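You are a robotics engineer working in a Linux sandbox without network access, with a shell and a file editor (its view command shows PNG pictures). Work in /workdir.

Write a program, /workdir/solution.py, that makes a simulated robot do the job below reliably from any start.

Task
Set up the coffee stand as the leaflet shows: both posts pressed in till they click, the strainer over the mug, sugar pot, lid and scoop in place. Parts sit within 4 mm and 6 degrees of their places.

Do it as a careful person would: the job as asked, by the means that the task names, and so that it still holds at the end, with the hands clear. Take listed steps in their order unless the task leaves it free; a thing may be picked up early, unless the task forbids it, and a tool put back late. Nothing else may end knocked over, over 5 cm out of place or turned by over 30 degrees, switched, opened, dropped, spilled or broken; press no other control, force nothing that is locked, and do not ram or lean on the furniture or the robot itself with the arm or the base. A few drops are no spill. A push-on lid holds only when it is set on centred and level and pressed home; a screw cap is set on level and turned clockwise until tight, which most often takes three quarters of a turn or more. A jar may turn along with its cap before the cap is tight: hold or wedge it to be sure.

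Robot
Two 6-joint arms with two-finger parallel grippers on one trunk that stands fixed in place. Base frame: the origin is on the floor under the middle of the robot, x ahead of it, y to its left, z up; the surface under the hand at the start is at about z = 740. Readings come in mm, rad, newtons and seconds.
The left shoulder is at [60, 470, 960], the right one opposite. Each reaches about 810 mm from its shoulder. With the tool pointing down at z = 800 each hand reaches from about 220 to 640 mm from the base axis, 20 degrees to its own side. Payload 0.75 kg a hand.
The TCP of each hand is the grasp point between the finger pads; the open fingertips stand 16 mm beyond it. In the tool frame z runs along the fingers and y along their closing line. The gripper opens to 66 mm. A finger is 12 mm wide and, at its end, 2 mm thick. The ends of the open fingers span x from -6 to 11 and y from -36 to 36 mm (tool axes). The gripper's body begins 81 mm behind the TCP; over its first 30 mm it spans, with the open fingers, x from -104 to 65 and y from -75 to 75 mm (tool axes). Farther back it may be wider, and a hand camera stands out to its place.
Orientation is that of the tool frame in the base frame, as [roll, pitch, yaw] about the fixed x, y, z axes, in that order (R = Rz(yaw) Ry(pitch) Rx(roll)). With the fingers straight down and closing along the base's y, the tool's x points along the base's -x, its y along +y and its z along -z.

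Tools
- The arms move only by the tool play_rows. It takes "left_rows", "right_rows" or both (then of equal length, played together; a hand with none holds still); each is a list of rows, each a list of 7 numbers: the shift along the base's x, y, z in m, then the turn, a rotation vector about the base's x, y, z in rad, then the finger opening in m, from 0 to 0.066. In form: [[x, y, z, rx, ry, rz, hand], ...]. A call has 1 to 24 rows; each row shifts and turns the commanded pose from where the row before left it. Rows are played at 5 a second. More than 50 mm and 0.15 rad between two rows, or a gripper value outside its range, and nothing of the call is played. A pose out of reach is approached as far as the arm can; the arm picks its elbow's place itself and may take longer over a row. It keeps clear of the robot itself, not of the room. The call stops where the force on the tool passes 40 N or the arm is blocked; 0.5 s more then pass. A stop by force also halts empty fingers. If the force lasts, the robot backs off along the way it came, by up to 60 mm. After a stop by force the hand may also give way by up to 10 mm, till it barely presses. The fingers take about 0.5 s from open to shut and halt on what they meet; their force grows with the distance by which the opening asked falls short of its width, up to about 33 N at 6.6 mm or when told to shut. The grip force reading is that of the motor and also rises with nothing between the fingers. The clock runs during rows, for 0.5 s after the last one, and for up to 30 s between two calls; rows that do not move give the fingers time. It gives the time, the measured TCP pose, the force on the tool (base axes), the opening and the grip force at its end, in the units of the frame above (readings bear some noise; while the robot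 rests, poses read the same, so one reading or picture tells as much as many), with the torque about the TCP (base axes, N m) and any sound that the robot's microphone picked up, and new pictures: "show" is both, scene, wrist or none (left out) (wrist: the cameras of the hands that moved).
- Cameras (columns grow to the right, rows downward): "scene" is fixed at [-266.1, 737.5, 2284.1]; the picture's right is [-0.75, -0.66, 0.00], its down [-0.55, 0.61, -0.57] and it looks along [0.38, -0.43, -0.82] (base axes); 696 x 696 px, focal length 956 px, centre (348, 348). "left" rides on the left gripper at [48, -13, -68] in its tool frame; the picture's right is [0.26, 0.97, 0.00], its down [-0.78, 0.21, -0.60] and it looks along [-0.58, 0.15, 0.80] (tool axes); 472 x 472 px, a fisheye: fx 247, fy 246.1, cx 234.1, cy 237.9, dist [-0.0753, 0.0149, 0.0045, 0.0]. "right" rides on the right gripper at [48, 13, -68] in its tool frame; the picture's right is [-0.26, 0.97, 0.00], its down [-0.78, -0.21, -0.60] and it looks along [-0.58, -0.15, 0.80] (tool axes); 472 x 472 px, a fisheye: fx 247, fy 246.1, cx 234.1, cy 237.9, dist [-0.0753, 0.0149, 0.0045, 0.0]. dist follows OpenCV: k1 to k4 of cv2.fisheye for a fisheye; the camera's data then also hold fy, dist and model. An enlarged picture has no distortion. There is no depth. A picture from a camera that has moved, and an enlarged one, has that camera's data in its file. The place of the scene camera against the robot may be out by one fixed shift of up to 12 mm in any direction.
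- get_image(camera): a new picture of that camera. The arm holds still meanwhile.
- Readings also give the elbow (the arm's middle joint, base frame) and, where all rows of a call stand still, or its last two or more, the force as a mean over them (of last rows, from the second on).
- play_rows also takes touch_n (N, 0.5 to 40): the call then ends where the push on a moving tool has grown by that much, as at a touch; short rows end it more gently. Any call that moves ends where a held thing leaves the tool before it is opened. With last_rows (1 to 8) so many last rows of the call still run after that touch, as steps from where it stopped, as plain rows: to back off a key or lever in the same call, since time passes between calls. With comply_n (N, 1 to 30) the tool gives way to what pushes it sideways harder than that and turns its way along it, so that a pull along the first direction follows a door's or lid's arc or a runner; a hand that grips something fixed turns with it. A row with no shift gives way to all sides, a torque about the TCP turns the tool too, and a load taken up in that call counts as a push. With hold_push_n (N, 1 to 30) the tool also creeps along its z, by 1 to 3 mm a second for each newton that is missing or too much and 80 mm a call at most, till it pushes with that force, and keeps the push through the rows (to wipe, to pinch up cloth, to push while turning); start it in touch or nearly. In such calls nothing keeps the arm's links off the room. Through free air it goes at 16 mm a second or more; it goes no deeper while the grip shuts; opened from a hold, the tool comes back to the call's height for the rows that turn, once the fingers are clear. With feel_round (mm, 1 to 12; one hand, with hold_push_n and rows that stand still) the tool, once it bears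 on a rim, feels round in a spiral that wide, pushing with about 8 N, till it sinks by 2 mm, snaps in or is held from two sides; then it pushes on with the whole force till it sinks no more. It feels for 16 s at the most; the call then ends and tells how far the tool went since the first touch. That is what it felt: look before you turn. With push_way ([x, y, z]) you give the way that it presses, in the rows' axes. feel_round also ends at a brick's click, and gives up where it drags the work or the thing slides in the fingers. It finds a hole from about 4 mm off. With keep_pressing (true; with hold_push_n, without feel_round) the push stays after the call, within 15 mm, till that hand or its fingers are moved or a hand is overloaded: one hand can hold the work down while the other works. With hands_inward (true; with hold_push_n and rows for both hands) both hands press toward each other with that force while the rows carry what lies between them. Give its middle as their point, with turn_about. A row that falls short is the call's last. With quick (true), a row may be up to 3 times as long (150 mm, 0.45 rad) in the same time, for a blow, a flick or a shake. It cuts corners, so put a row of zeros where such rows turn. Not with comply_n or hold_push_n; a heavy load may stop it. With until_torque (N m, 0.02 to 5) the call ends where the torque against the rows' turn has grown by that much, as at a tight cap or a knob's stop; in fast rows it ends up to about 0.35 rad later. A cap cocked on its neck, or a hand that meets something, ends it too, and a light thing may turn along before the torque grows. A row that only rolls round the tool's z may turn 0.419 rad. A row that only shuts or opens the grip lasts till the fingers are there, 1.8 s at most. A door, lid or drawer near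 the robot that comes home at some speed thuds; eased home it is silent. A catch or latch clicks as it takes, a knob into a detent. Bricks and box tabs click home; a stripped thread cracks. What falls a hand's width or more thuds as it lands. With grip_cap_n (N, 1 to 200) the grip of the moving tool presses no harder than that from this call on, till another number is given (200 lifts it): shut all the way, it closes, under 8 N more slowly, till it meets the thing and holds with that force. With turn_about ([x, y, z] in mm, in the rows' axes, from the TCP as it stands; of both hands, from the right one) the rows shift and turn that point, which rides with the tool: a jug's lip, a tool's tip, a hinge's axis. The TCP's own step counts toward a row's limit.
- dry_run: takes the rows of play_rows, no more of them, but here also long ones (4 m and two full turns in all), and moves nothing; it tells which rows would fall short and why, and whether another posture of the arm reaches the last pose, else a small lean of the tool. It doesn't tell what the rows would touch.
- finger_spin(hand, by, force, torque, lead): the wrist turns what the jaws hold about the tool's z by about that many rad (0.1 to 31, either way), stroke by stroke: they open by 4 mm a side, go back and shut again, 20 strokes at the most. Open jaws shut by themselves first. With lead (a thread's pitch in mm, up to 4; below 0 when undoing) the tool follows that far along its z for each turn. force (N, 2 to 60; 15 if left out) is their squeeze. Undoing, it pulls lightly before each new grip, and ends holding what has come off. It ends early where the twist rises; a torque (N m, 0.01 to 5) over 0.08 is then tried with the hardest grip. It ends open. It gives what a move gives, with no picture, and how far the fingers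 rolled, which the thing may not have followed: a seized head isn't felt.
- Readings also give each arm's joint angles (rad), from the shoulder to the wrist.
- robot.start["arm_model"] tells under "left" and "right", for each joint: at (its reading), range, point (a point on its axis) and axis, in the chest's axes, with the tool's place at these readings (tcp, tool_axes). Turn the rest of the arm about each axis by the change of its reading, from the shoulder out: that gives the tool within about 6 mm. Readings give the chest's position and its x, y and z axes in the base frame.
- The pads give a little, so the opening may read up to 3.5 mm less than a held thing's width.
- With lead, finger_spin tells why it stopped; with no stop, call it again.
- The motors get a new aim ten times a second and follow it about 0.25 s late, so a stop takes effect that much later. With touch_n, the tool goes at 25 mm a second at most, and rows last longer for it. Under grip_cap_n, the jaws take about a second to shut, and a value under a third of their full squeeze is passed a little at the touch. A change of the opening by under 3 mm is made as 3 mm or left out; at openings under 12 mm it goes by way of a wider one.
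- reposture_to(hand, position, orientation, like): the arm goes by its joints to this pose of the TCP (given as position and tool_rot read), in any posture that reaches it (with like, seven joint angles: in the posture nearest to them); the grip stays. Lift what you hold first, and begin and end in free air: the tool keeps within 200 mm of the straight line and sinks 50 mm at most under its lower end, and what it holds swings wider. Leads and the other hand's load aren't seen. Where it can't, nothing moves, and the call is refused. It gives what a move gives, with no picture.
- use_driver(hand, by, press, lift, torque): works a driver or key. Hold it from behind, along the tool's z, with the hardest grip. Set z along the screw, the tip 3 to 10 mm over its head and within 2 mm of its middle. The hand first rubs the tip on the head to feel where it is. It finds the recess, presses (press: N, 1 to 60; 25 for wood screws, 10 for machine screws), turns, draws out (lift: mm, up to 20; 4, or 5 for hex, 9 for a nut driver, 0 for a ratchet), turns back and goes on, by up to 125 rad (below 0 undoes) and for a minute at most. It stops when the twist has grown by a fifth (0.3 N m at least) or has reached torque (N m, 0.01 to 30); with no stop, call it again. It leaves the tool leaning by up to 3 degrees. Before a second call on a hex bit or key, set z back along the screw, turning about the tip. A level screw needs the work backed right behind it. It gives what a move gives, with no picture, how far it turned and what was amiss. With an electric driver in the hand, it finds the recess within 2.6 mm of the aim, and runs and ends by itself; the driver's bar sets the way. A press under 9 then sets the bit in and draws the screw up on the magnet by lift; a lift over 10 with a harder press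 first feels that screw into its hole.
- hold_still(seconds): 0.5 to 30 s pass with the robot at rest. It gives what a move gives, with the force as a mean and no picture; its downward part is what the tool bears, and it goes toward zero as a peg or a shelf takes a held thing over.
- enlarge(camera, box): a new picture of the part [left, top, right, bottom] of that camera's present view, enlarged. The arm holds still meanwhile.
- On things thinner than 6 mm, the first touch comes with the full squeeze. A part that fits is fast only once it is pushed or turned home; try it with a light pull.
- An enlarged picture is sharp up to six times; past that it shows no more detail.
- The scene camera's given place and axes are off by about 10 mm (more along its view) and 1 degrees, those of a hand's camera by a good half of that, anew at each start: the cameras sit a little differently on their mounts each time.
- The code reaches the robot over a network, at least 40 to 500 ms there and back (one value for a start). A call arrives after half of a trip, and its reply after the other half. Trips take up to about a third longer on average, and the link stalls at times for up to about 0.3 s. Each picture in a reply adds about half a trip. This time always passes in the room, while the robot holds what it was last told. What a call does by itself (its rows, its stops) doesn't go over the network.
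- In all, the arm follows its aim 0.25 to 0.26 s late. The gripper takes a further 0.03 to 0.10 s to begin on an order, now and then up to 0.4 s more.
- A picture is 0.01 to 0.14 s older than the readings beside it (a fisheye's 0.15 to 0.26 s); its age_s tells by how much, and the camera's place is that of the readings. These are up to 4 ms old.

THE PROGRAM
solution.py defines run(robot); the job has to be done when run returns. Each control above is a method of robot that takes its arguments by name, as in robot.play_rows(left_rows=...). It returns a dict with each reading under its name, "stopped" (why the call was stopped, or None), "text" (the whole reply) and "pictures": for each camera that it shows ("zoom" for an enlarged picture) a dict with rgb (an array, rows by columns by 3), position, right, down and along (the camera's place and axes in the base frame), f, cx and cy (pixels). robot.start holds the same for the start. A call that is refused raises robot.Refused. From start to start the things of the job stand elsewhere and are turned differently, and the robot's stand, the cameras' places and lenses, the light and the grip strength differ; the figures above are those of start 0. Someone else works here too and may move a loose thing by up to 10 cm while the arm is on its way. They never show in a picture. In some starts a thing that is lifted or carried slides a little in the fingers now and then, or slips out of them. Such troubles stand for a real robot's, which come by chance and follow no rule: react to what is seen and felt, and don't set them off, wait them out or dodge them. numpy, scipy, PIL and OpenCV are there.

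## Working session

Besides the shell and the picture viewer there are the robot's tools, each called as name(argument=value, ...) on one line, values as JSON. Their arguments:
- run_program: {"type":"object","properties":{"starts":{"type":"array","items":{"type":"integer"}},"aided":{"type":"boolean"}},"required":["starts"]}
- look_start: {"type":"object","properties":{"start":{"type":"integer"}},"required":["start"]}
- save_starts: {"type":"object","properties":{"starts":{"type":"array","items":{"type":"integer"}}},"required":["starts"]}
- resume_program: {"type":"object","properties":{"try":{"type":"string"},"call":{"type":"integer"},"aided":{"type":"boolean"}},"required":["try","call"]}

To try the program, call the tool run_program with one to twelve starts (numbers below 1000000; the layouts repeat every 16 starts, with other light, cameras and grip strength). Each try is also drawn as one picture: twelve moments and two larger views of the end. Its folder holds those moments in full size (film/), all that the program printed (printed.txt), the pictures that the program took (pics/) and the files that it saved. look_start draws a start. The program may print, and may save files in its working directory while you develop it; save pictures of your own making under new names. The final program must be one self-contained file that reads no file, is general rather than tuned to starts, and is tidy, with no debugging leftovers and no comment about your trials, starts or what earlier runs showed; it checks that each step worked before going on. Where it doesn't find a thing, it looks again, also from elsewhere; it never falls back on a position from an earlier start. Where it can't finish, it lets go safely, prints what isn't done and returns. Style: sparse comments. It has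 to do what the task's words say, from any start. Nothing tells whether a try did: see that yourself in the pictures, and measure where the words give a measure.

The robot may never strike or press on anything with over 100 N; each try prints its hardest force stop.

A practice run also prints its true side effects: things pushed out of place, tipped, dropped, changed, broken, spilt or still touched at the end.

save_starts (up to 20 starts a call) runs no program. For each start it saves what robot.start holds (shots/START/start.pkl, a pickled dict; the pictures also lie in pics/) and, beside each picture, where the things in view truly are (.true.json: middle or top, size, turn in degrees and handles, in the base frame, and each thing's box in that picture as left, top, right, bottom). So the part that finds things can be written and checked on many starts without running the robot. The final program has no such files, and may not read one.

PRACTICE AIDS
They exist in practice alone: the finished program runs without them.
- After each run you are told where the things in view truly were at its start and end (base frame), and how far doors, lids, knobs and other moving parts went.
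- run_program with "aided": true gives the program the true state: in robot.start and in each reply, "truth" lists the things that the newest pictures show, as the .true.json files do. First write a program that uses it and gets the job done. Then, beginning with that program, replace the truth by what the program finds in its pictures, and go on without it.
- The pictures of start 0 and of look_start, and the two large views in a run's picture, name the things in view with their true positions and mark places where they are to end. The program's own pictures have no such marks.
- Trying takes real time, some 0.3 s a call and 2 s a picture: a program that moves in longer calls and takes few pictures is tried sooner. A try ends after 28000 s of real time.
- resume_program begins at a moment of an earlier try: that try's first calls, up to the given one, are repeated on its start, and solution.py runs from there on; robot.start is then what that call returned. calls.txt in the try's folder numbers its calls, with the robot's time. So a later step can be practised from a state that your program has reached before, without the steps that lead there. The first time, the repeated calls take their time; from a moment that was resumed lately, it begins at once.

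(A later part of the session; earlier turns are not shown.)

```bash
cd /workdir && cat src/d_view.py src/e_arm.py
```

```text
# ---------------------------------------------------------------- pictures

PAINT_TONES = np.array([[0, -0.21, 0.08], [-0.5, 0.42, -0.35], [-0.1, 0.17, -0.42], [-0.7, 1.1, -0.05], [0, 0, -0.04],
                        [-1.6, -0.04, 0], [-1.1, -0.25, 0.45], [-1.5, 0.3, -0.25], [-0.2, -0.17, 0.08], [-0.4, 0.08, -0.12]])


def step_up(x, lo, hi):
    return np.clip((x - lo) / (hi - lo), 0, 1)


def tones(rgb):
    """Log brightness, log red/green and log blue/green."""
    log = np.log(rgb + 8)
    return np.stack([np.log((rgb.mean(-1) + 8) / 170), log[..., 0] - log[..., 1], log[..., 2] - log[..., 1]], -1)


def paint_scores(rgb):
    """How well each colour suits each paint, from 0 to 1."""
    L, a, b = np.moveaxis(tones(rgb), -1, 0)
    warm = a - b
    yellow = step_up(-b - 0.25 * a, -0.02, 0.1)
    S = np.empty(L.shape + (10,), np.float32)
    S[..., TABLE] = step_up(-warm, -0.06, 0.08) * step_up(-b, -0.5, -0.35) * step_up(L, -1.7, -1.2)
    S[..., WOOD] = step_up(a, 0.03, 0.2) * np.maximum(yellow, step_up(-a, -0.4, -0.25)) * step_up(a + 0.55 * b, 0.0, 0.08)
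    S[..., PINE] = step_up(-b, 0.05, 0.2) * step_up(a, -0.05, 0.04) * step_up(-a - 0.55 * b, -0.08, 0.02)
    S[..., RED] = step_up(a, 0.1, 0.5) * (1 - yellow * step_up(-a, -1.1, -0.8))
    S[..., WHITE] = step_up(warm, -0.26, -0.12) * step_up(-warm, -0.4, -0.25) * step_up(L, -1.2, -0.8)
    S[..., BLACK] = step_up(-np.abs(warm), -0.45, -0.25) * step_up(-L, 0.55, 1.0)
    S[..., NAVY] = step_up(b, 0.17, 0.3) * step_up(-L, 0.2, 0.5)
    S[..., HOLE] = step_up(-L, 0.5, 1.0)
    S[..., STEEL] = 0.5
    S[..., SHADE] = step_up(warm, -0.2, -0.08) * step_up(-warm, -0.6, -0.4)
    return S


class View:
    """An enlarged picture from a hand camera, whose pose (x right, y down, z ahead) follows the calibration."""

    def __init__(self, picture, arm):
        self.arm, self.q, self.opening = arm, arm.q.copy(), arm.opening
        self.f, self.centre = picture["f"], np.array([picture["cx"], picture["cy"]])
        self.raw = picture["rgb"]
        self.size = len(self.raw)
        self.develop()
        self.locate()

    def develop(self):
        self.rgb = cv2.GaussianBlur(self.raw.astype(np.float32), (0, 0), 0.7) * np.float32(self.arm.white)
        self.S = paint_scores(self.rgb)

    def locate(self):
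        self.tool = self.arm.tool_at(self.q)
        self.T = self.tool @ self.arm.camera

    @property
    def eye(self):
        return self.T[:3, 3]

    def project(self, P):
        C = (P - self.eye) @ self.T[:3, :3]
        return self.centre + self.f * C[..., :2] / np.maximum(C[..., 2:], 1.0)

    def rays(self, uv):
        uv = (np.asarray(uv, float) - self.centre) / self.f
        return unit(np.c_[uv, np.ones(len(uv))]) @ self.T[:3, :3].T

    def on_plane(self, uv, z):
        D = self.rays(uv)
        return self.eye + D * ((z - self.eye[2]) / np.minimum(D[:, 2], -0.05))[:, None]

    def inside(self, uv, margin=2):
        return ((uv > margin) & (uv < self.size - margin)).all(-1)

    def sample(self, uv):
        uv = (uv - 0.5).astype(np.float32)
        return cv2.remap(self.rgb, uv[..., 0], uv[..., 1], cv2.INTER_LINEAR, borderMode=cv2.BORDER_REPLICATE)

    def score(self, uv, paint):
        ij = np.clip(uv.astype(int), 0, self.size - 1)
        return self.S[ij[..., 1], ij[..., 0], paint]


class Outline:
    """The edges of a body that a view should show, with the paint on either side of each."""

    def __init__(self, view, parts, T, others=(), pixels=6.0, margin=2):
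        self.view = view
        local_eye = apply(inv(T), view.eye)
        gap = np.min([norm(local_eye - apply(p.at, p.mid)) for p in parts])
        L, W = edge_points(parts, local_eye, float(np.clip(pixels * gap / view.f, 0.8, 8)))
        P = apply(T, L)
        uv = view.project(P)
        along = view.project(P + 0.1 * W @ T[:3, :3].T) - uv
        keep = view.inside(uv, margin) & ((P - view.eye) @ view.T[:3, 2] > 10)
        self.id = np.flatnonzero(keep)
        L, P, uv, n = L[keep], P[keep], uv[keep], unit(along[keep])[:, ::-1] * [1, -1]
        depth = np.linalg.norm(P - view.eye, axis=1)
        off = n * np.clip(0.3 * view.f / depth, 0.4, 1.2)[:, None]
        hits = cast([(parts, T)] + list(others), view.eye, view.rays(np.vstack([uv - off, uv + off])))
        t, paint, normal, owner = (h.reshape(2, len(P), *h.shape[1:]) for h in hits)
        t = np.minimum(t, 1e4)
        seen = ((owner == 0) & (np.abs(t - depth) < 4)).any(0) & (t > depth - 4).all(0)
        seen &= ~((owner > 0) & (t < depth - 1)).any(0)
        crease = np.abs((normal[0] * normal[1]).sum(1)) < 0.9
        jump = np.abs(t[0] - t[1]) > 4
        differ = paint[0] != paint[1]
        keep = seen & (differ | crease | jump)
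        self.id, self.L, self.uv, self.n, self.paint = self.id[keep], L[keep], uv[keep], n[keep], paint[:, keep]
        self.own = owner[:, keep] == 0
        self.bold = differ[keep]
        self.weight = np.where(differ, 1.0, np.where(jump, 0.45, 0.25))[keep]

    def __len__(self):
        return len(self.L)

    def search(self, reach):
        """The three likeliest edges across each point: their offsets in pixels and their strengths."""
        s = np.arange(-reach - 3, reach + 4.0)
        uv = self.uv[:, None] + self.n[:, None] * s[:, None]
        side = self.n[:, None, ::-1] * [1.3, -1.3]
        F = (self.view.sample(uv) + self.view.sample(uv + side) + self.view.sample(uv - side)) / 3
        G = F[:, 4:-2] - F[:, 2:-4]
        grey = G.mean(2)
        grad = np.sqrt(0.5 * grey ** 2 + 1.5 * ((G - grey[..., None]) ** 2).sum(2))
        change = tones(F[:, 5:-1]) - tones(F[:, 1:-5])
        expected = PAINT_TONES[self.paint[1]] - PAINT_TONES[self.paint[0]]
        cue = expected * np.where(np.isin(self.paint, (BLACK, HOLE, NAVY)).any(0)[:, None], 1, [0.1, 1, 1])
        agree = (change * unit(cue)[:, None]).sum(2)
        gate = np.where(self.bold[:, None], 0.1 + 0.9 * step_up(agree, -0.04, 0.08), 1)
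        S = paint_scores(F)
        k = np.arange(len(self))
        first, second = S[k, :, self.paint[0]], S[k, :, self.paint[1]]
        for own, suits in zip(self.own, (np.maximum(first[:, :-6], first[:, 1:-5]),
                                         np.maximum(second[:, 6:], second[:, 5:-1]))):
            gate = gate * np.where(own[:, None], 0.4 + 0.6 * suits, 0.6 + 0.4 * suits)
        mid, before, after = grad[:, 1:-1], grad[:, :-2], grad[:, 2:]
        peak = (mid >= before) & (mid > after) & self.view.inside(uv[:, 4:-4], 1)
        sharp = mid / (F[:, 4:-4].mean(2) + 30)
        power = peak * gate[:, 1:-1] * sharp ** 2 / (sharp ** 2 + 0.04 ** 2) * (0.6 + 0.4 * step_up(sharp, 0, 0.25))
        where = s[4:-4] + 0.5 * (before - after) / np.minimum(before - 2 * mid + after, -1e-6)
        best = np.argsort(-power, axis=1)[:, :3]
        self.found, self.power = where[k[:, None], best], power[k[:, None], best]

    def match(self, T, sigma):
        """Distance from each point of the body at T to its likeliest edge, and the trust in that edge."""
        now = ((self.view.project(apply(T, self.L)) - self.uv) * self.n).sum(1)
        miss = self.found - now[:, None]
        trust = self.power / (1 + (miss / sigma) ** 2) ** 2
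        k = np.arange(len(self)), trust.argmax(1)
        return miss[k], trust[k] * self.weight

    def slopes(self, T):
        P = apply(T, self.L)
        C = (P - self.view.eye) @ self.view.T[:3, :3]
        g = np.c_[self.n, -(self.n * C[:, :2]).sum(1) / C[:, 2]] * self.view.f / C[:, 2:] @ self.view.T[:3, :3].T
        return np.c_[g, np.cross(P - T[:3, 3], g)]

    def overlap(self, shifts, gap):
        """For each shift in the picture, how well the paints on both sides of the edges agree."""
        k = np.flatnonzero(self.bold)
        k = k[::len(k) // 150 + 1]
        if len(k) < 5:
            return np.zeros(len(shifts))
        total = 0
        for i, sign in ((0, -1), (1, 1)):
            uv = self.uv[k] + shifts[:, None]
            here = self.view.score(uv + sign * gap * self.n[k], self.paint[i, k])
            there = self.view.score(uv - sign * gap * self.n[k], self.paint[i, k])
            counts = np.where(self.own[i, k], 1.0, 0.4) * self.view.inside(uv)
            total = total + ((here - 0.6 * there) * counts).mean(1)
        return total / 1.4


class Fit:
    """A pose with its covariance; quality is the share of the outline found, cover the outline's length."""

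    def __init__(self, T, cov=None, quality=0.0, cover=0.0):
        self.T, self.cov, self.quality, self.cover = T, cov, quality, cover


def slide(view, parts, T, others, reach, margin=2):
    """Moves the body across the picture, by up to reach mm, to where its colours agree best."""
    outline = Outline(view, parts, T, others, margin=margin)
    if len(outline) < 8:
        return T, 0.0
    middle = apply(T, outline.L.mean(0))
    depth = (middle - view.eye) @ view.T[:3, 2]
    span = reach * view.f / depth
    best = np.zeros(2)
    for stride, count in ((max(span / 12, 1.5), 12), (max(span / 36, 1.0), 3)):
        grid = np.arange(-count, count + 1) * stride
        shifts = best + np.stack(np.meshgrid(grid, grid), -1).reshape(-1, 2)
        shifts = shifts[np.linalg.norm(shifts, axis=1) < span * 1.1 + 2]
        scores = outline.overlap(shifts, max(2.0, 0.8 * stride)) - 0.03 * (shifts ** 2).sum(1) / span ** 2
        best = shifts[scores.argmax()]
    ray = view.rays([view.project(middle) + best])[0]
    return shifted(T, view.eye + ray * norm(middle - view.eye) - middle), scores.max()


def refine(view, parts, T, prior, cov, others, reaches=(12, 7, 4)):
    """The pose whose outline lies best on the view's edges; the prior with its covariance holds it back."""
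    stiff = np.linalg.inv(cov)
    for reach in reaches:
        outline = Outline(view, parts, T, others)
        if len(outline) < 6:
            return Fit(T)
        outline.search(reach)
        for sigma in np.geomspace(reach * 0.7, max(1.0, reach * 0.25), 6):
            miss, trust = outline.match(T, sigma)
            J = outline.slopes(T)
            trust = trust * min(1.0, 150 / len(outline)) / (0.6 * sigma) ** 2
            info = stiff + J.T @ (J * trust[:, None])
            T = nudged(T, np.linalg.solve(info, stiff @ between(T, prior) + J.T @ (miss * trust)))
    miss, trust = outline.match(T, 2.0)
    weight = outline.weight ** 2
    found = np.minimum(trust / outline.weight / 0.45, 1) * (np.abs(miss) < 2)
    return Fit(T, np.linalg.inv(info), found @ weight / weight.sum(), weight.sum())


# ---------------------------------------------------------------- the arms

UPPER, CRANK, FORE, HAND = math.hypot(60, 300), math.atan2(60, 300), 300.0, 199.7
LOW = np.array([-2.9, -1.7, 0.42, -2.6, 0.25, -2.9])
HIGH = np.array([2.9, 1.17, 2.95, 2.6, 2.13, 2.9])
PARK = np.array([-0.1, -0.3, 1.6, 0, 1.84, 0])
SPRINGS = np.array([130, 265, 220, 100, 130, 100]) * 1000.0
OPEN = 66.0
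CAMERAS = {"left": pose(rotv([-0.5442, -0.4184, 1.2639]), (47.7, -12.7, -67.7)),
           "right": pose(rotv([-0.4485, -0.5823, 1.7589]), (47.6, 12.6, -68.0))}
FISHEYE = np.array([[247, 0, 234.1], [0, 246.1, 237.9], [0, 0, 1]]), np.array([-0.0753, 0.0149, 0.0045, 0])


class Setback(Exception):
    """A step did not go as planned."""


def camera_of(picture):
    U, _, V = np.linalg.svd(np.array([picture["right"], picture["down"], picture["along"]]).T)
    return pose(U @ V, picture["position"])


class Arm:
    """One arm. Joint vectors are as the motors read them; tool_at and solve give and take true poses."""

    def __init__(self, robot, side):
        self.robot, self.side = robot, side
        self.sign = -1 if side == "left" else 1
        self.shoulder = np.array([60, -470.0 * self.sign, 960])
        self.offsets, self.camera, self.white = np.zeros(6), CAMERAS[side], np.ones(3)
        self.lens, self.held, self.grip = None, None, OPEN
        self.trim = np.zeros((2, 6))
        self.heard = ""
        self.note(robot.start)
        self.aim = self.q + self.lag(self.q)[0]

    def frames(self, q):
        """The axes of the six joints, a point on each, and the tool's pose."""
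        waist = rot_z(self.sign * q[0])
        elbow = self.shoulder + waist @ rot_y(q[1] + CRANK)[:, 2] * UPPER
        fore = waist @ rot_y(q[1] + q[2])
        wrist = elbow + FORE * fore[:, 2]
        rolled = fore @ rot_z(self.sign * q[3])
        R = rolled @ rot_y(q[4]) @ rot_z(self.sign * q[5])
        axes = np.array([self.sign * Z, waist[:, 1], waist[:, 1], self.sign * fore[:, 2], rolled[:, 1], self.sign * R[:, 2]])
        return axes, np.array([self.shoulder, self.shoulder, elbow, wrist, wrist, wrist]), pose(R, wrist + HAND * R[:, 2])

    def forward(self, q):
        return self.frames(q)[2]

    def inverse(self, T):
        """Joint angles for one pose or many; NaN where the wrist cannot get there."""
        W = T[..., :3, 3] - HAND * T[..., :3, 2] - self.shoulder
        turn, out = np.arctan2(W[..., 1], W[..., 0]), np.hypot(W[..., 0], W[..., 1])
        far = np.hypot(out, W[..., 2])
        cos = (UPPER ** 2 + far ** 2 - FORE ** 2) / (2 * UPPER * far)
        upper = np.arctan2(out, W[..., 2]) - np.arccos(np.where(np.abs(cos) < 1, cos, np.nan))
        fore = np.arctan2(out - UPPER * np.sin(upper), W[..., 2] - UPPER * np.cos(upper))
        c, s, cf, sf = np.cos(turn), np.sin(turn), np.cos(fore), np.sin(fore)
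        M = np.stack([c * cf, s * cf, -sf, -s, c, 0 * c, c * sf, s * sf, cf], -1).reshape(T[..., :3, :3].shape) @ T[..., :3, :3]
        return np.stack([self.sign * turn, upper - CRANK, fore - upper + CRANK,
                         self.sign * np.arctan2(M[..., 1, 2], M[..., 0, 2]), np.arccos(np.clip(M[..., 2, 2], -1, 1)),
                         self.sign * np.arctan2(M[..., 2, 1], -M[..., 2, 0])], -1)

    def tool_at(self, q):
        return self.forward(q + self.offsets)

    def solve(self, T):
        return self.inverse(T) - self.offsets

    def jacobian(self, q, point):
        axes, origins, _ = self.frames(q + self.offsets)
        return np.vstack([np.cross(axes, point - origins).T, axes.T])

    @property
    def tool(self):
        return self.tool_at(self.q)

    def note(self, reply):
        side = self.side
        self.read = pose(Rotation.from_euler("xyz", reply[side + "_tool_rot"]).as_matrix(), reply[side + "_position"])
        self.q = self.inverse(self.read)
        if np.isnan(self.q).any():
            self.q = np.delete(reply[side + "_joint angles"], 2)
        self.opening = max(0.0, float(reply[side + "_opening"]))
        self.force = np.array(reply.get(side + "_mean force", reply[side + "_contact_force"]), float)
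        self.heard += reply["text"]
        return reply

    def lag(self, q):
        """How far the aim leads a joint at rest under gravity, and the width of its friction to either side."""
        out = self.forward(np.r_[0, q[1:]])[0, 2]
        load = 0.5 * math.sin(q[1] + CRANK) + 0.35 * math.sin(q[1] + q[2]) + 0.15 * out
        return np.array([0, -35 * load, -5, 0, -6 * out, 0]) / 1000, np.array([2.7, 8 + 15 * load, 6, 2, 3, 1.5]) / 1000

    def lead(self, q, way):
        sag, friction = self.lag(q)
        up, down = self.trim
        return sag + way * friction + np.where(way > 0, up, np.where(way < 0, down, (up + down) / 2))

    def send(self, aims, rest=0, **options):
        """Plays the aims, one to a row, and then some still rows."""
        rows, last = [], self.aim
        for aim in aims:
            count, steps = 0, [np.full(6, np.inf)]
            while max(max(norm(s[:3]) / 49, norm(s[3:]) / 0.148) for s in steps) > 1:
                count += 1
                poses = [self.forward(last + (aim - last) * k / count) for k in range(count + 1)]
                steps = [between(A, B) for A, B in zip(poses, poses[1:])]
            rows += [[*(s[:3] / 1000), *s[3:], self.grip / 1000] for s in steps]
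            last = aim
        rows += [[0, 0, 0, 0, 0, 0, self.grip / 1000]] * rest
        self.aim = last
        for first in range(0, len(rows), 24):
            reply = self.note(self.robot.play_rows(**{self.side + "_rows": rows[first:first + 24]}, **options))
            if reply["stopped"] or "out of reach" in reply["text"]:
                self.aim, self.trim = self.q.copy(), np.zeros((2, 6))
                return reply["stopped"] or "out of reach"
        return None

    def follow(self, path, speed=40.0, rest=0, **options):
        """Goes along the joint path, easing in and out, with sag and friction made up for."""
        path = np.array([self.q] + list(path))
        poses = [self.forward(q) for q in path]
        steps = [between(A, B) for A, B in zip(poses, poses[1:])]
        length = np.r_[0, np.cumsum([max(norm(s[:3]), 320 * norm(s[3:]), 1e-6) for s in steps])]
        count = math.ceil(length[-1] / speed)
        pace = np.minimum(1, 0.4 * np.minimum(np.arange(1, count + 3), np.arange(count + 2, 0, -1))) if count > 1 else [1]
        marks = np.cumsum(pace) / np.sum(pace) * length[-1]
        points = np.array([np.interp(marks, length, joint) for joint in path.T]).T
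        aims, last, way = [], self.q, np.zeros(6)
        for q in points:
            way = np.where(np.abs(q - last) > 0.0006, np.sign(q - last), way)
            aims.append(q + self.lead(q, way))
            last = q
        stopped = self.send(aims, rest, **options)
        return stopped, way

    def learn(self, goal, way, rate):
        """Trims the lead by what a move in free air fell short."""
        short = np.clip(goal - self.q, -0.02, 0.02) * rate
        self.trim += np.array([np.where(way > 0, 1, 0.6), np.where(way < 0, 1, 0.6)]) * short * np.abs(way)

    def go(self, path, speed=40.0, rest=2, **options):
        stopped, way = self.follow(path, speed, rest, **options)
        if stopped:
            raise Setback("the %s arm stopped: %s" % (self.side, stopped))
        self.learn(path[-1], way, 0.5)

    def line(self, T, start=None, step=15.0):
        """Joints along the straight way to T."""
        start = self.tool if start is None else start
        d = between(start, T)
        count = math.ceil(max(norm(d[:3]) / step, norm(d[3:]) / 0.08, 1))
        return self.solve(np.array([nudged(start, d * k / count) for k in range(1, count + 1)]))

    def resync(self, q):
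        """Goes to q by its joints, which also makes the aim known exactly."""
        T = self.forward(q)
        self.note(self.robot.reposture_to(hand=self.side, position=list(T[:3, 3]), like=list(np.insert(q, 2, 0)),
                                          orientation=list(Rotation.from_matrix(T[:3, :3]).as_euler("xyz"))))
        self.aim = q.copy()

    def set_grip(self, opening, rest=2, **options):
        self.grip = float(np.clip(opening, 0, OPEN))
        return self.send([], rest, **options)

    def shoot(self, points=None):
        """An enlarged picture that takes in the points, or a wide one."""
        low, high = (95, 45), (375, 285)
        if points is not None:
            C = apply(inv(self.tool @ self.camera), points)
            C[:, 2] = np.maximum(C[:, 2], 0.35 * np.linalg.norm(C, axis=1))
            uv = cv2.fisheye.distortPoints((C[:, :2] / C[:, 2:])[None], *FISHEYE)[0]
            low = np.clip(uv.min(0), [85, 30], [330, 300])
            high = np.clip(uv.max(0), low + 60, [390, 360])
        picture = self.robot.enlarge(camera=self.side, box=[int(v) for v in (*low, *high)])["pictures"]["zoom"]
        if self.lens is None:
            self.lens = inv(self.read) @ camera_of(picture)
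        self.q = self.inverse(camera_of(picture) @ inv(self.lens))
        return View(picture, self)


def within(q, margin=0.0):
    return ((q > LOW + margin) & (q < HIGH - margin)).all(-1)
```

```bash
cd /workdir && cat src/f_world.py
```

```text
# ---------------------------------------------------------------- what is where

ARM_DOUBT = np.r_[np.array([0.6, 0.7, 0.7, 2, 2, 2.2]) * DEG, 5, 5, 5, np.full(3, 0.45 * DEG)]
TABLE_TONE = np.array([130, 160, 173])


class Thing:
    """A part or an obstacle. T is its pose in the room or, while it is held, in the tool's frame."""

    def __init__(self, name, kind, slot):
        self.name, self.kind, self.slot = name, kind, slice(slot, slot + 6)
        self.T, self.rest, self.holder = None, None, None
        self.support, self.seat, self.depth, self.grip = None, None, 0.0, None

    @property
    def pose(self):
        return self.holder.tool @ self.T if self.holder else self.T

    @property
    def middle(self):
        return apply(self.pose, self.kind.mid)

    @property
    def cloud(self):
        return apply(self.pose, self.kind.cloud)

    def level(self):
        """Lays it on its rest, which fixes its height and tilt."""
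        if self.rest is not None:
            self.T = flat_pose(*self.T[:2, 3], 0, yaw_of(self.T @ inv(self.rest))) @ self.rest


class World:
    """A Kalman filter over both arms' calibration and the poses of all things."""

    def __init__(self, arms):
        self.arms = arms
        kinds = dict(base=BASE, leaflet=LEAFLET, block=BLOCK, beaker=BEAKER, rest=REST, mug=MUG, pot=POT, lid=LID,
                     scoop=SCOOP, post_a=POST, post_b=POST, yoke=YOKE, strainer=STRAINER)
        self.things = [Thing(name, kind, 24 + 6 * k) for k, (name, kind) in enumerate(kinds.items())]
        vars(self).update({thing.name: thing for thing in self.things})
        self.P = np.diag(np.r_[ARM_DOUBT, ARM_DOUBT, np.ones(6 * len(kinds))] ** 2)

    def known(self, *but):
        return [thing for thing in self.things if thing.T is not None and thing not in but]

    def tie(self, index, H, sigmas):
        """Makes these states follow H times the others, give or take sigmas."""
        rows = H @ self.P
        own = rows @ H.T + np.diag(np.square(sigmas))
        self.P[index], self.P[:, index] = rows, rows.T
        self.P[index, index] = own

    def put(self, thing, T, doubt=(3, 3, 3, 0.03, 0.03, 0.05), rest=None, holder=None, support=None, by=None):
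        """Sets a pose anew; the doubt counts against its support, or against the arm by which it is known."""
        thing.T, thing.rest, thing.holder, thing.support = T, rest, holder, support
        thing.seat = inv(support.T) @ T if support else None
        H = np.zeros((6, len(self.P)))
        if support:
            H[:, support.slot] = np.eye(6)
            H[:3, support.slot][:, 3:] = np.cross(np.eye(3), T[:3, 3] - support.T[:3, 3]).T
        elif by:
            first = 12 * self.arms.index(by)
            H[:, first:first + 6] = by.jacobian(by.q, T[:3, 3])
        self.tie(thing.slot, H, doubt)

    def loosen(self, thing, by=(0.4, 0.4, 0.4, 0.004, 0.004, 0.004)):
        """Leaves room for the arm's own small errors, which change from one posture to the next."""
        if thing.support:
            self.put(thing, thing.support.T @ thing.seat, (1, 1, 0.5, 0.01, 0.01, 0.03), thing.rest, support=thing.support)
        self.P[thing.slot, thing.slot] += np.diag(np.square(by))
        if thing.rest is not None:
            thing.level()
            self.tie(slice(thing.slot.start + 2, thing.slot.start + 5), np.zeros((3, len(self.P))), [0.7, 0.004, 0.004])

    def drift(self, arm):
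        first = 12 * self.arms.index(arm)
        self.P[first:first + 6, first:first + 6] += np.diag(np.square([0.001, 0.0015, 0.0015, 0.002, 0.002, 0.002]))

    def reseat(self):
        for thing in self.known():
            if thing.support and thing.support.T is not None:
                thing.T = thing.support.pose @ thing.seat

    def slopes(self, view, thing, point):
        """How the thing's pose against the camera changes with the filter's state."""
        H = np.zeros((6, len(self.P)))
        first, R = 12 * self.arms.index(view.arm), view.tool[:3, :3]
        if thing and not thing.holder:
            H[:, first:first + 6] = -view.arm.jacobian(view.q, point)
        H[:3, first + 6:first + 9] = -R
        H[:, first + 9:first + 12] = -np.vstack([np.cross(R.T, point - view.eye).T, R])
        if thing:
            H[:, thing.slot] = np.kron(np.eye(2), R if thing.holder else np.eye(3))
        return H

    def absorb(self, H, S, change, cov):
        gain = self.P @ H.T @ np.linalg.inv(S)
        self.P = self.P - gain @ (S - cov) @ gain.T
        self.P = (self.P + self.P.T) / 2
        step = gain @ change
        for arm, x in zip(self.arms, step[:24].reshape(2, 12)):
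            arm.offsets, arm.camera = arm.offsets + x[:6], nudged(arm.camera, x[6:])
        for thing in self.known():
            thing.T = nudged(thing.T, step[thing.slot])

    def scenery(self, view, *but):
        """The bodies that may hide a thing or show behind it."""
        bodies = [(fingers(round(view.opening, 1)), view.tool), (PLATFORM.shape, np.eye(4))]
        for thing in self.known(*but):
            if not thing.holder or thing.holder is view.arm:
                bodies.append((thing.kind.shape, view.tool @ thing.T if thing.holder else thing.T))
        return bodies

    def sight_fingers(self, view):
        """Calibrates the camera's place on the hand."""
        view.locate()
        H = self.slopes(view, None, view.tool[:3, 3])
        S = H @ self.P @ H.T + np.diag(np.square([0.15, 0.15, 0.15, 0.004, 0.004, 0.004]))
        tips, fits = fingers(round(view.opening, 1), 0, 30), []
        depth = math.sqrt(view.T[:3, 2] @ S[:3, :3] @ view.T[:3, 2])
        for k in (-1.6, -0.8, 0, 0.8, 1.6) if depth > 1 else (0,):
            T = shifted(view.tool, view.T[:3, 2] * k * depth)
            if depth > 1:
                T = slide(view, tips, T, [], 4 * depth)[0]
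            for reaches in ((14, 8), (5, 3)):
                fit = refine(view, tips, T, view.tool, S, [(fingers(round(view.opening, 1), 30), T)], reaches)
                T = fit.T
            fits.append(fit)
        fit = max(fits, key=lambda f: f.quality)
        if fit.quality > 0.45:
            self.absorb(H, S, between(view.tool, fit.T), fit.cov)
        return fit.quality

    def predict(self, view, thing):
        """Where the view should show the thing, the slopes of that, and its covariance."""
        view.locate()
        T = view.tool @ thing.T if thing.holder else thing.T
        H = self.slopes(view, thing, T[:3, 3])
        sight = apply(T, thing.kind.mid) - view.eye
        blur = norm(sight) / view.f
        floor = np.diag(np.square(np.r_[np.full(3, 0.05 + 0.2 * blur), np.full(3, (0.1 + 0.3 * blur) / thing.kind.radius)]))
        floor[:3, :3] += np.outer(sight, sight) * ((0.2 + 0.3 * blur) / thing.kind.radius) ** 2
        return T, H, H @ self.P @ H.T + floor

    def match(self, view, thing, starts=()):
        """The best fit of the thing near where it is expected."""
        T, _, S = self.predict(view, thing)
        others = self.scenery(view, thing)
        scale = view.f / max(30.0, (apply(T, thing.kind.mid) - view.eye) @ view.T[:3, 2])
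        doubt = math.sqrt(np.trace(S[:3, :3]) / 2 + np.trace(S[3:, 3:]) * norm(thing.kind.mid) ** 2 / 3)
        starts = list(starts) or [T]
        if doubt * scale > 4:
            starts.append(slide(view, thing.kind.shape, starts[0], others, 3 * doubt)[0])
        fits = [refine(view, thing.kind.shape, start, T, S, others, (12, 7, 4) if doubt * scale > 2 else (7, 4, 3))
                for start in starts]
        return max(fits, key=lambda f: f.quality * min(1.0, f.cover / 25))

    def sight(self, view, thing, starts=(), least=0.5):
        """Takes in what the view shows of the thing. True: seen. False: not where it was. None: hidden."""
        self.loosen(thing)
        fit = thing.fit = self.match(view, thing, starts)
        if fit.cover < 12:
            return None
        T, H, S = self.predict(view, thing)
        change = between(T, fit.T)
        if fit.quality < least or change @ np.linalg.solve(S, change) > 40:
            return False
        self.absorb(H, S, change, fit.cov)
        if thing.support:
            thing.seat = inv(thing.support.T) @ thing.T
        self.reseat()
        return True

    def aim_handle(self, thing, views):
        """Turns a round thing so that its handle lies where the views show it, and tells how plain that is."""
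        yaws = wrap(np.arange(72) * 5 * DEG)
        spine = np.vstack([apply(part.at, np.outer([0.4, 1, 1.6], part.mid)) for part in thing.kind.handle])
        spine = np.vstack([spine @ rot_z(yaw).T for yaw in yaws])
        score = np.zeros(len(yaws))
        for view in views:
            T = self.predict(view, thing)[0]
            P = apply(T, spine)
            uv, far = view.project(P), np.linalg.norm(P - view.eye, axis=1)
            clear = cast([(thing.kind.shape[:1], T)] + self.scenery(view, thing), view.eye, unit(P - view.eye))[0] > far - 2
            value = (view.score(uv, thing.kind.handle[0].paint[0]) - 0.3) * clear * view.inside(uv)
            score += value.reshape(len(yaws), -1).mean(1)
        score = (2 * score + np.roll(score, 1) + np.roll(score, -1)) / 4
        if score.max() > score[0] + 0.12:
            thing.T = thing.T @ pose(rot_z(yaws[score.argmax()]))
            thing.seat = inv(thing.support.T) @ thing.T if thing.support else None
            axis = np.r_[0, 0, 0, thing.T[:3, 2]]
            self.P[thing.slot, thing.slot] += np.outer(axis, axis) * 0.1 ** 2
        return score.max()

    def unexplained(self, view, thing):
        """For each pixel, how far no known thing accounts for it (0 to 1)."""
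        view.locate()
        grid = np.arange(2, view.size, 4.0)
        uv = np.stack(np.meshgrid(grid, grid), -1).reshape(-1, 2)
        bodies = self.scenery(view, thing)
        _, paint, _, owner = cast(bodies, view.eye, view.rays(uv))
        ground = view.on_plane(uv, TABLE_Z + 20)
        blind = (owner == 0) | (owner == 1) | (np.abs(ground[:, 0] - 560) > 440) | (np.abs(ground[:, 1] + 50) > 720)
        blind |= np.isin(owner, [k for k, (shape, _) in enumerate(bodies) if shape is LEAFLET.shape])

        def spread(mask):
            mask = cv2.dilate(mask.reshape(len(grid), -1).astype(np.uint8), np.ones((3, 3), np.uint8))
            return cv2.resize(mask, (view.size, view.size), interpolation=cv2.INTER_NEAREST)

        taken = spread(blind).astype(np.float32)
        for p in set(paint[owner > 1]):
            suits = view.S[..., p] if p != STEEL else 1 - view.S[..., [WOOD, PINE, RED]].max(-1)
            taken = np.maximum(taken, spread((paint == p) & (owner > 1)) * cv2.dilate(suits, np.ones((3, 3), np.uint8)))
        return 1 - taken

    def candidates(self, view, thing, rests, near):
        """Poses at which the thing's colours lie on unexplained pixels, as (score, pose, rest)."""
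        kind, free, found = thing.kind, self.unexplained(view, thing), []
        mask = cv2.morphologyEx((view.S[..., kind.paint] * free > 0.5).astype(np.uint8), cv2.MORPH_CLOSE, np.ones((5, 5)))
        _, _, stats, centres = cv2.connectedComponentsWithStats(mask)
        for k, rest in itertools.product(np.argsort(-stats[1:, 4])[:5] + 1, rests):
            spot = view.on_plane(centres[k:k + 1], apply(rest, kind.mid)[2])[0]
            span = kind.radius * view.f / norm(spot - view.eye) / (unit(spot - view.eye) @ view.T[:3, 2]) ** 2
            if 0.03 * span ** 2 + 15 < stats[k, 4] < 25 * span ** 2 and (near is None or norm((spot - near)[:2]) < 200):
                count = 1 if kind.fold == 0 and tilt_of(rest) < 0.1 else 24 // max(1, kind.fold)
                yaws = np.arange(count) * 2 * PI / max(1, kind.fold) / count
                found += correlate(view, free, kind, rest, spot, yaws, span, stats[k])
        return sorted(found, key=lambda c: -c[0])

    def find(self, thing, views, rests=None, near=None, doubt=(8, 8, 1, 0.01, 0.01, 0.2), least=1.0):
        """Searches the views for the thing and, where it is found, takes it into the filter."""
        before, best = (dict(vars(thing)), self.P.copy()), (least, None)
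        for view in views:
            tried = []
            for score, T, rest in self.candidates(view, thing, rests or thing.kind.rests, near):
                if score + 0.95 < best[0] or len(tried) == 3:
                    break
                if all((np.abs(between(T, U)) > [12, 12, 12, 0.5, 0.5, 0.5]).any() for U in tried):
                    tried.append(T)
                    self.put(thing, T, doubt, rest if doubt[2] <= 1 else None)
                    fit = self.match(view, thing)
                    best = max(best, (score + fit.quality * min(1.0, fit.cover / 30), (fit.T, thing.rest, view)),
                               key=lambda b: b[0])
            if best[0] > 1.62:
                break
        if best[1]:
            T, rest, first = best[1]
            self.put(thing, T, (40, 40, *doubt[2:]), rest)
            if self.sight(first, thing, [T], 0.35):
                thing.worth = best[0]
                for view in views:
                    if view is not first:
                        self.sight(view, thing)
                if thing.kind.handle:
                    self.aim_handle(thing, views)
                return True
        vars(thing).update(before[0])
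        self.P = before[1]
        return False

    def find_posts(self, views, posts):
        """Tries each hole of the peg block for a post."""
        seats, scores = [self.block.T @ pose(p=(x, 0, BLOCK_TOP - PEG)) for x in BLOCK_SPOTS], []
        for T in seats:
            self.put(posts[0], T, (1, 1, 1, 0.02, 0.02, 0.1), support=self.block)
            fits = [self.match(view, posts[0]) for view in views]
            scores.append(sum(f.quality * f.cover for f in fits) / (10 + sum(f.cover for f in fits)))
        posts[0].T = None
        for post, k in zip(posts, np.argsort(scores)[::-1]):
            post.worth = scores[k]
            if scores[k] > 0.62:
                self.put(post, seats[k], (1, 1, 1, 0.02, 0.02, 0.1), pose(p=seats[k][:3, 3] * Z), support=self.block)
                post.depth = PEG
        self.scores = scores

    def find_all(self, views):
        """Searches the views for all that is not known yet, the big things first."""
        for thing in (self.base, self.leaflet, self.block, self.post_a, self.yoke, self.strainer, self.pot, self.lid,
                      self.mug, self.rest, self.scoop):
            if thing is self.post_a:
                posts = [post for post in (self.post_a, self.post_b) if post.T is None]
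                if posts and self.block.T is not None:
                    self.find_posts(views, posts)
            elif thing.T is not None:
                continue
            elif thing is self.leaflet:
                self.find_leaflet(views)
            elif thing is self.yoke:
                self.find(thing, views, doubt=(8, 8, 8, 0.15, 0.15, 0.2))
            elif thing is self.strainer:
                if self.find(thing, views, [pose(p=(0, 0, TABLE_Z + BEAKER_TOP))]):
                    self.put(self.beaker, flat_pose(*thing.T[:2, 3], TABLE_Z))
                    thing.depth = SOCK
            else:
                self.find(thing, views)

    def find_leaflet(self, views):
        """Tries the tent card's white face at all places along the back of the table."""
        u, v = (a.ravel() for a in np.meshgrid(np.linspace(-0.08, 1.08, 12), np.linspace(-1.08, 1.08, 22)))
        face = np.c_[130 * (u - 1), 210 * v, TABLE_Z + 266 * u]
        sign = np.where((u > 0) & (u < 1) & (np.abs(v) < 1), 1.0, -3.0)
        shifts = np.array(list(itertools.product(range(740, 1000, 15), range(-400, 500, 25), [0])))
        yaws = np.arange(-40, 41, 4) * DEG
        score = np.zeros((len(yaws), len(shifts)))
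        for view in views:
            view.locate()
            white = cv2.dilate(view.S[..., WHITE], np.ones((3, 3), np.uint8))
            value = (white - 0.35) * (view.S[..., BLACK] < 0.5)
            for k, yaw in enumerate(yaws):
                uv = view.project(face @ rot_z(yaw).T + shifts[:, None])
                ij = np.clip(uv.astype(int), 0, view.size - 1)
                score[k] += (value[ij[..., 1], ij[..., 0]] * view.inside(uv)) @ sign
        k, n = np.unravel_index(score.argmax(), score.shape)
        self.leaflet.worth = score.max()
        if score.max() > 25:
            self.put(self.leaflet, flat_pose(*shifts[n, :2], TABLE_Z, yaws[k]), rest=LEAFLET.rests[0])
        return self.leaflet.T is not None


def correlate(view, free, kind, rest, spot, yaws, span, blob):
    """Slides the kind's picture, at each yaw, over a blob and gives the best place for each."""
    cell = max(1.0, span / 18)
    half, home = 23, view.project(spot)
    reach = int(min(22, max(blob[2:4]) / 2 / cell * 0.6 + 6 + 10 * (blob[4] < 0.3 * span ** 2)))
    grid = np.arange(-half - reach, half + reach + 1) * cell
    uv = home + np.stack(np.meshgrid(grid, grid), -1)
    ij = np.clip(uv.astype(int), 0, view.size - 1)
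    valid = (free[ij[..., 1], ij[..., 0]] * view.inside(uv, 0)).astype(np.float32)
    S = view.S[ij[..., 1], ij[..., 0]]
    D, found = view.rays(uv[reach:-reach, reach:-reach].reshape(-1, 2)), []

    size = (fft.next_fast_len(len(grid), True),) * 2
    spectra = fft.rfft2(np.moveaxis(np.dstack([S, np.ones_like(valid)]), -1, 0) * valid, size)

    def total(*terms):
        product = sum(spectrum * fft.rfft2(mask.astype(np.float32), size).conj() for spectrum, mask in terms)
        return fft.irfft2(product, size)[:2 * reach + 1, :2 * reach + 1]

    for yaw in yaws:
        T = pose(rot_z(yaw) @ rest[:3, :3])
        T[:3, 3] = spot - T[:3, :3] @ kind.mid
        _, paint, _, owner = cast([(kind.shape, T)], view.eye, D)
        paint = np.where(owner == 0, paint, -1).reshape(2 * half + 1, -1)
        inside = (paint >= 0).astype(np.uint8)
        if inside.sum() < 10:
            continue
        ring = cv2.dilate(inside, np.ones((5, 5), np.uint8)) - inside
        score = total(*[(1.6 * spectra[p] - 0.6 * spectra[-1], paint == p) for p in set(paint[paint >= 0])])
        score /= 0.3 * inside.sum() + 0.7 * total((spectra[-1], inside))
        _, best, _, corner = cv2.minMaxLoc(score - total((spectra[kind.paint], ring)) / ring.sum())
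        there = view.on_plane([home + (np.array(corner) - reach) * cell], spot[2])[0]
        found.append((best, shifted(T, there - spot), rest))
    return found


def balance_white(arm, views):
    """Scales the camera's colours so that the table has its usual tone."""
    pixels = np.vstack([view.raw[:view.size // 2:4, ::4].reshape(-1, 3) for view in views]).astype(np.float32)
    blue = pixels[(pixels[:, 2] > 1.12 * pixels[:, 0]) & (pixels[:, 2] > 0.92 * pixels[:, 1]) & (pixels[:, 1] > 60)]
    if len(blue) > 500:
        arm.white = TABLE_TONE / np.median(blue, 0)
    for view in views:
        view.develop()
```

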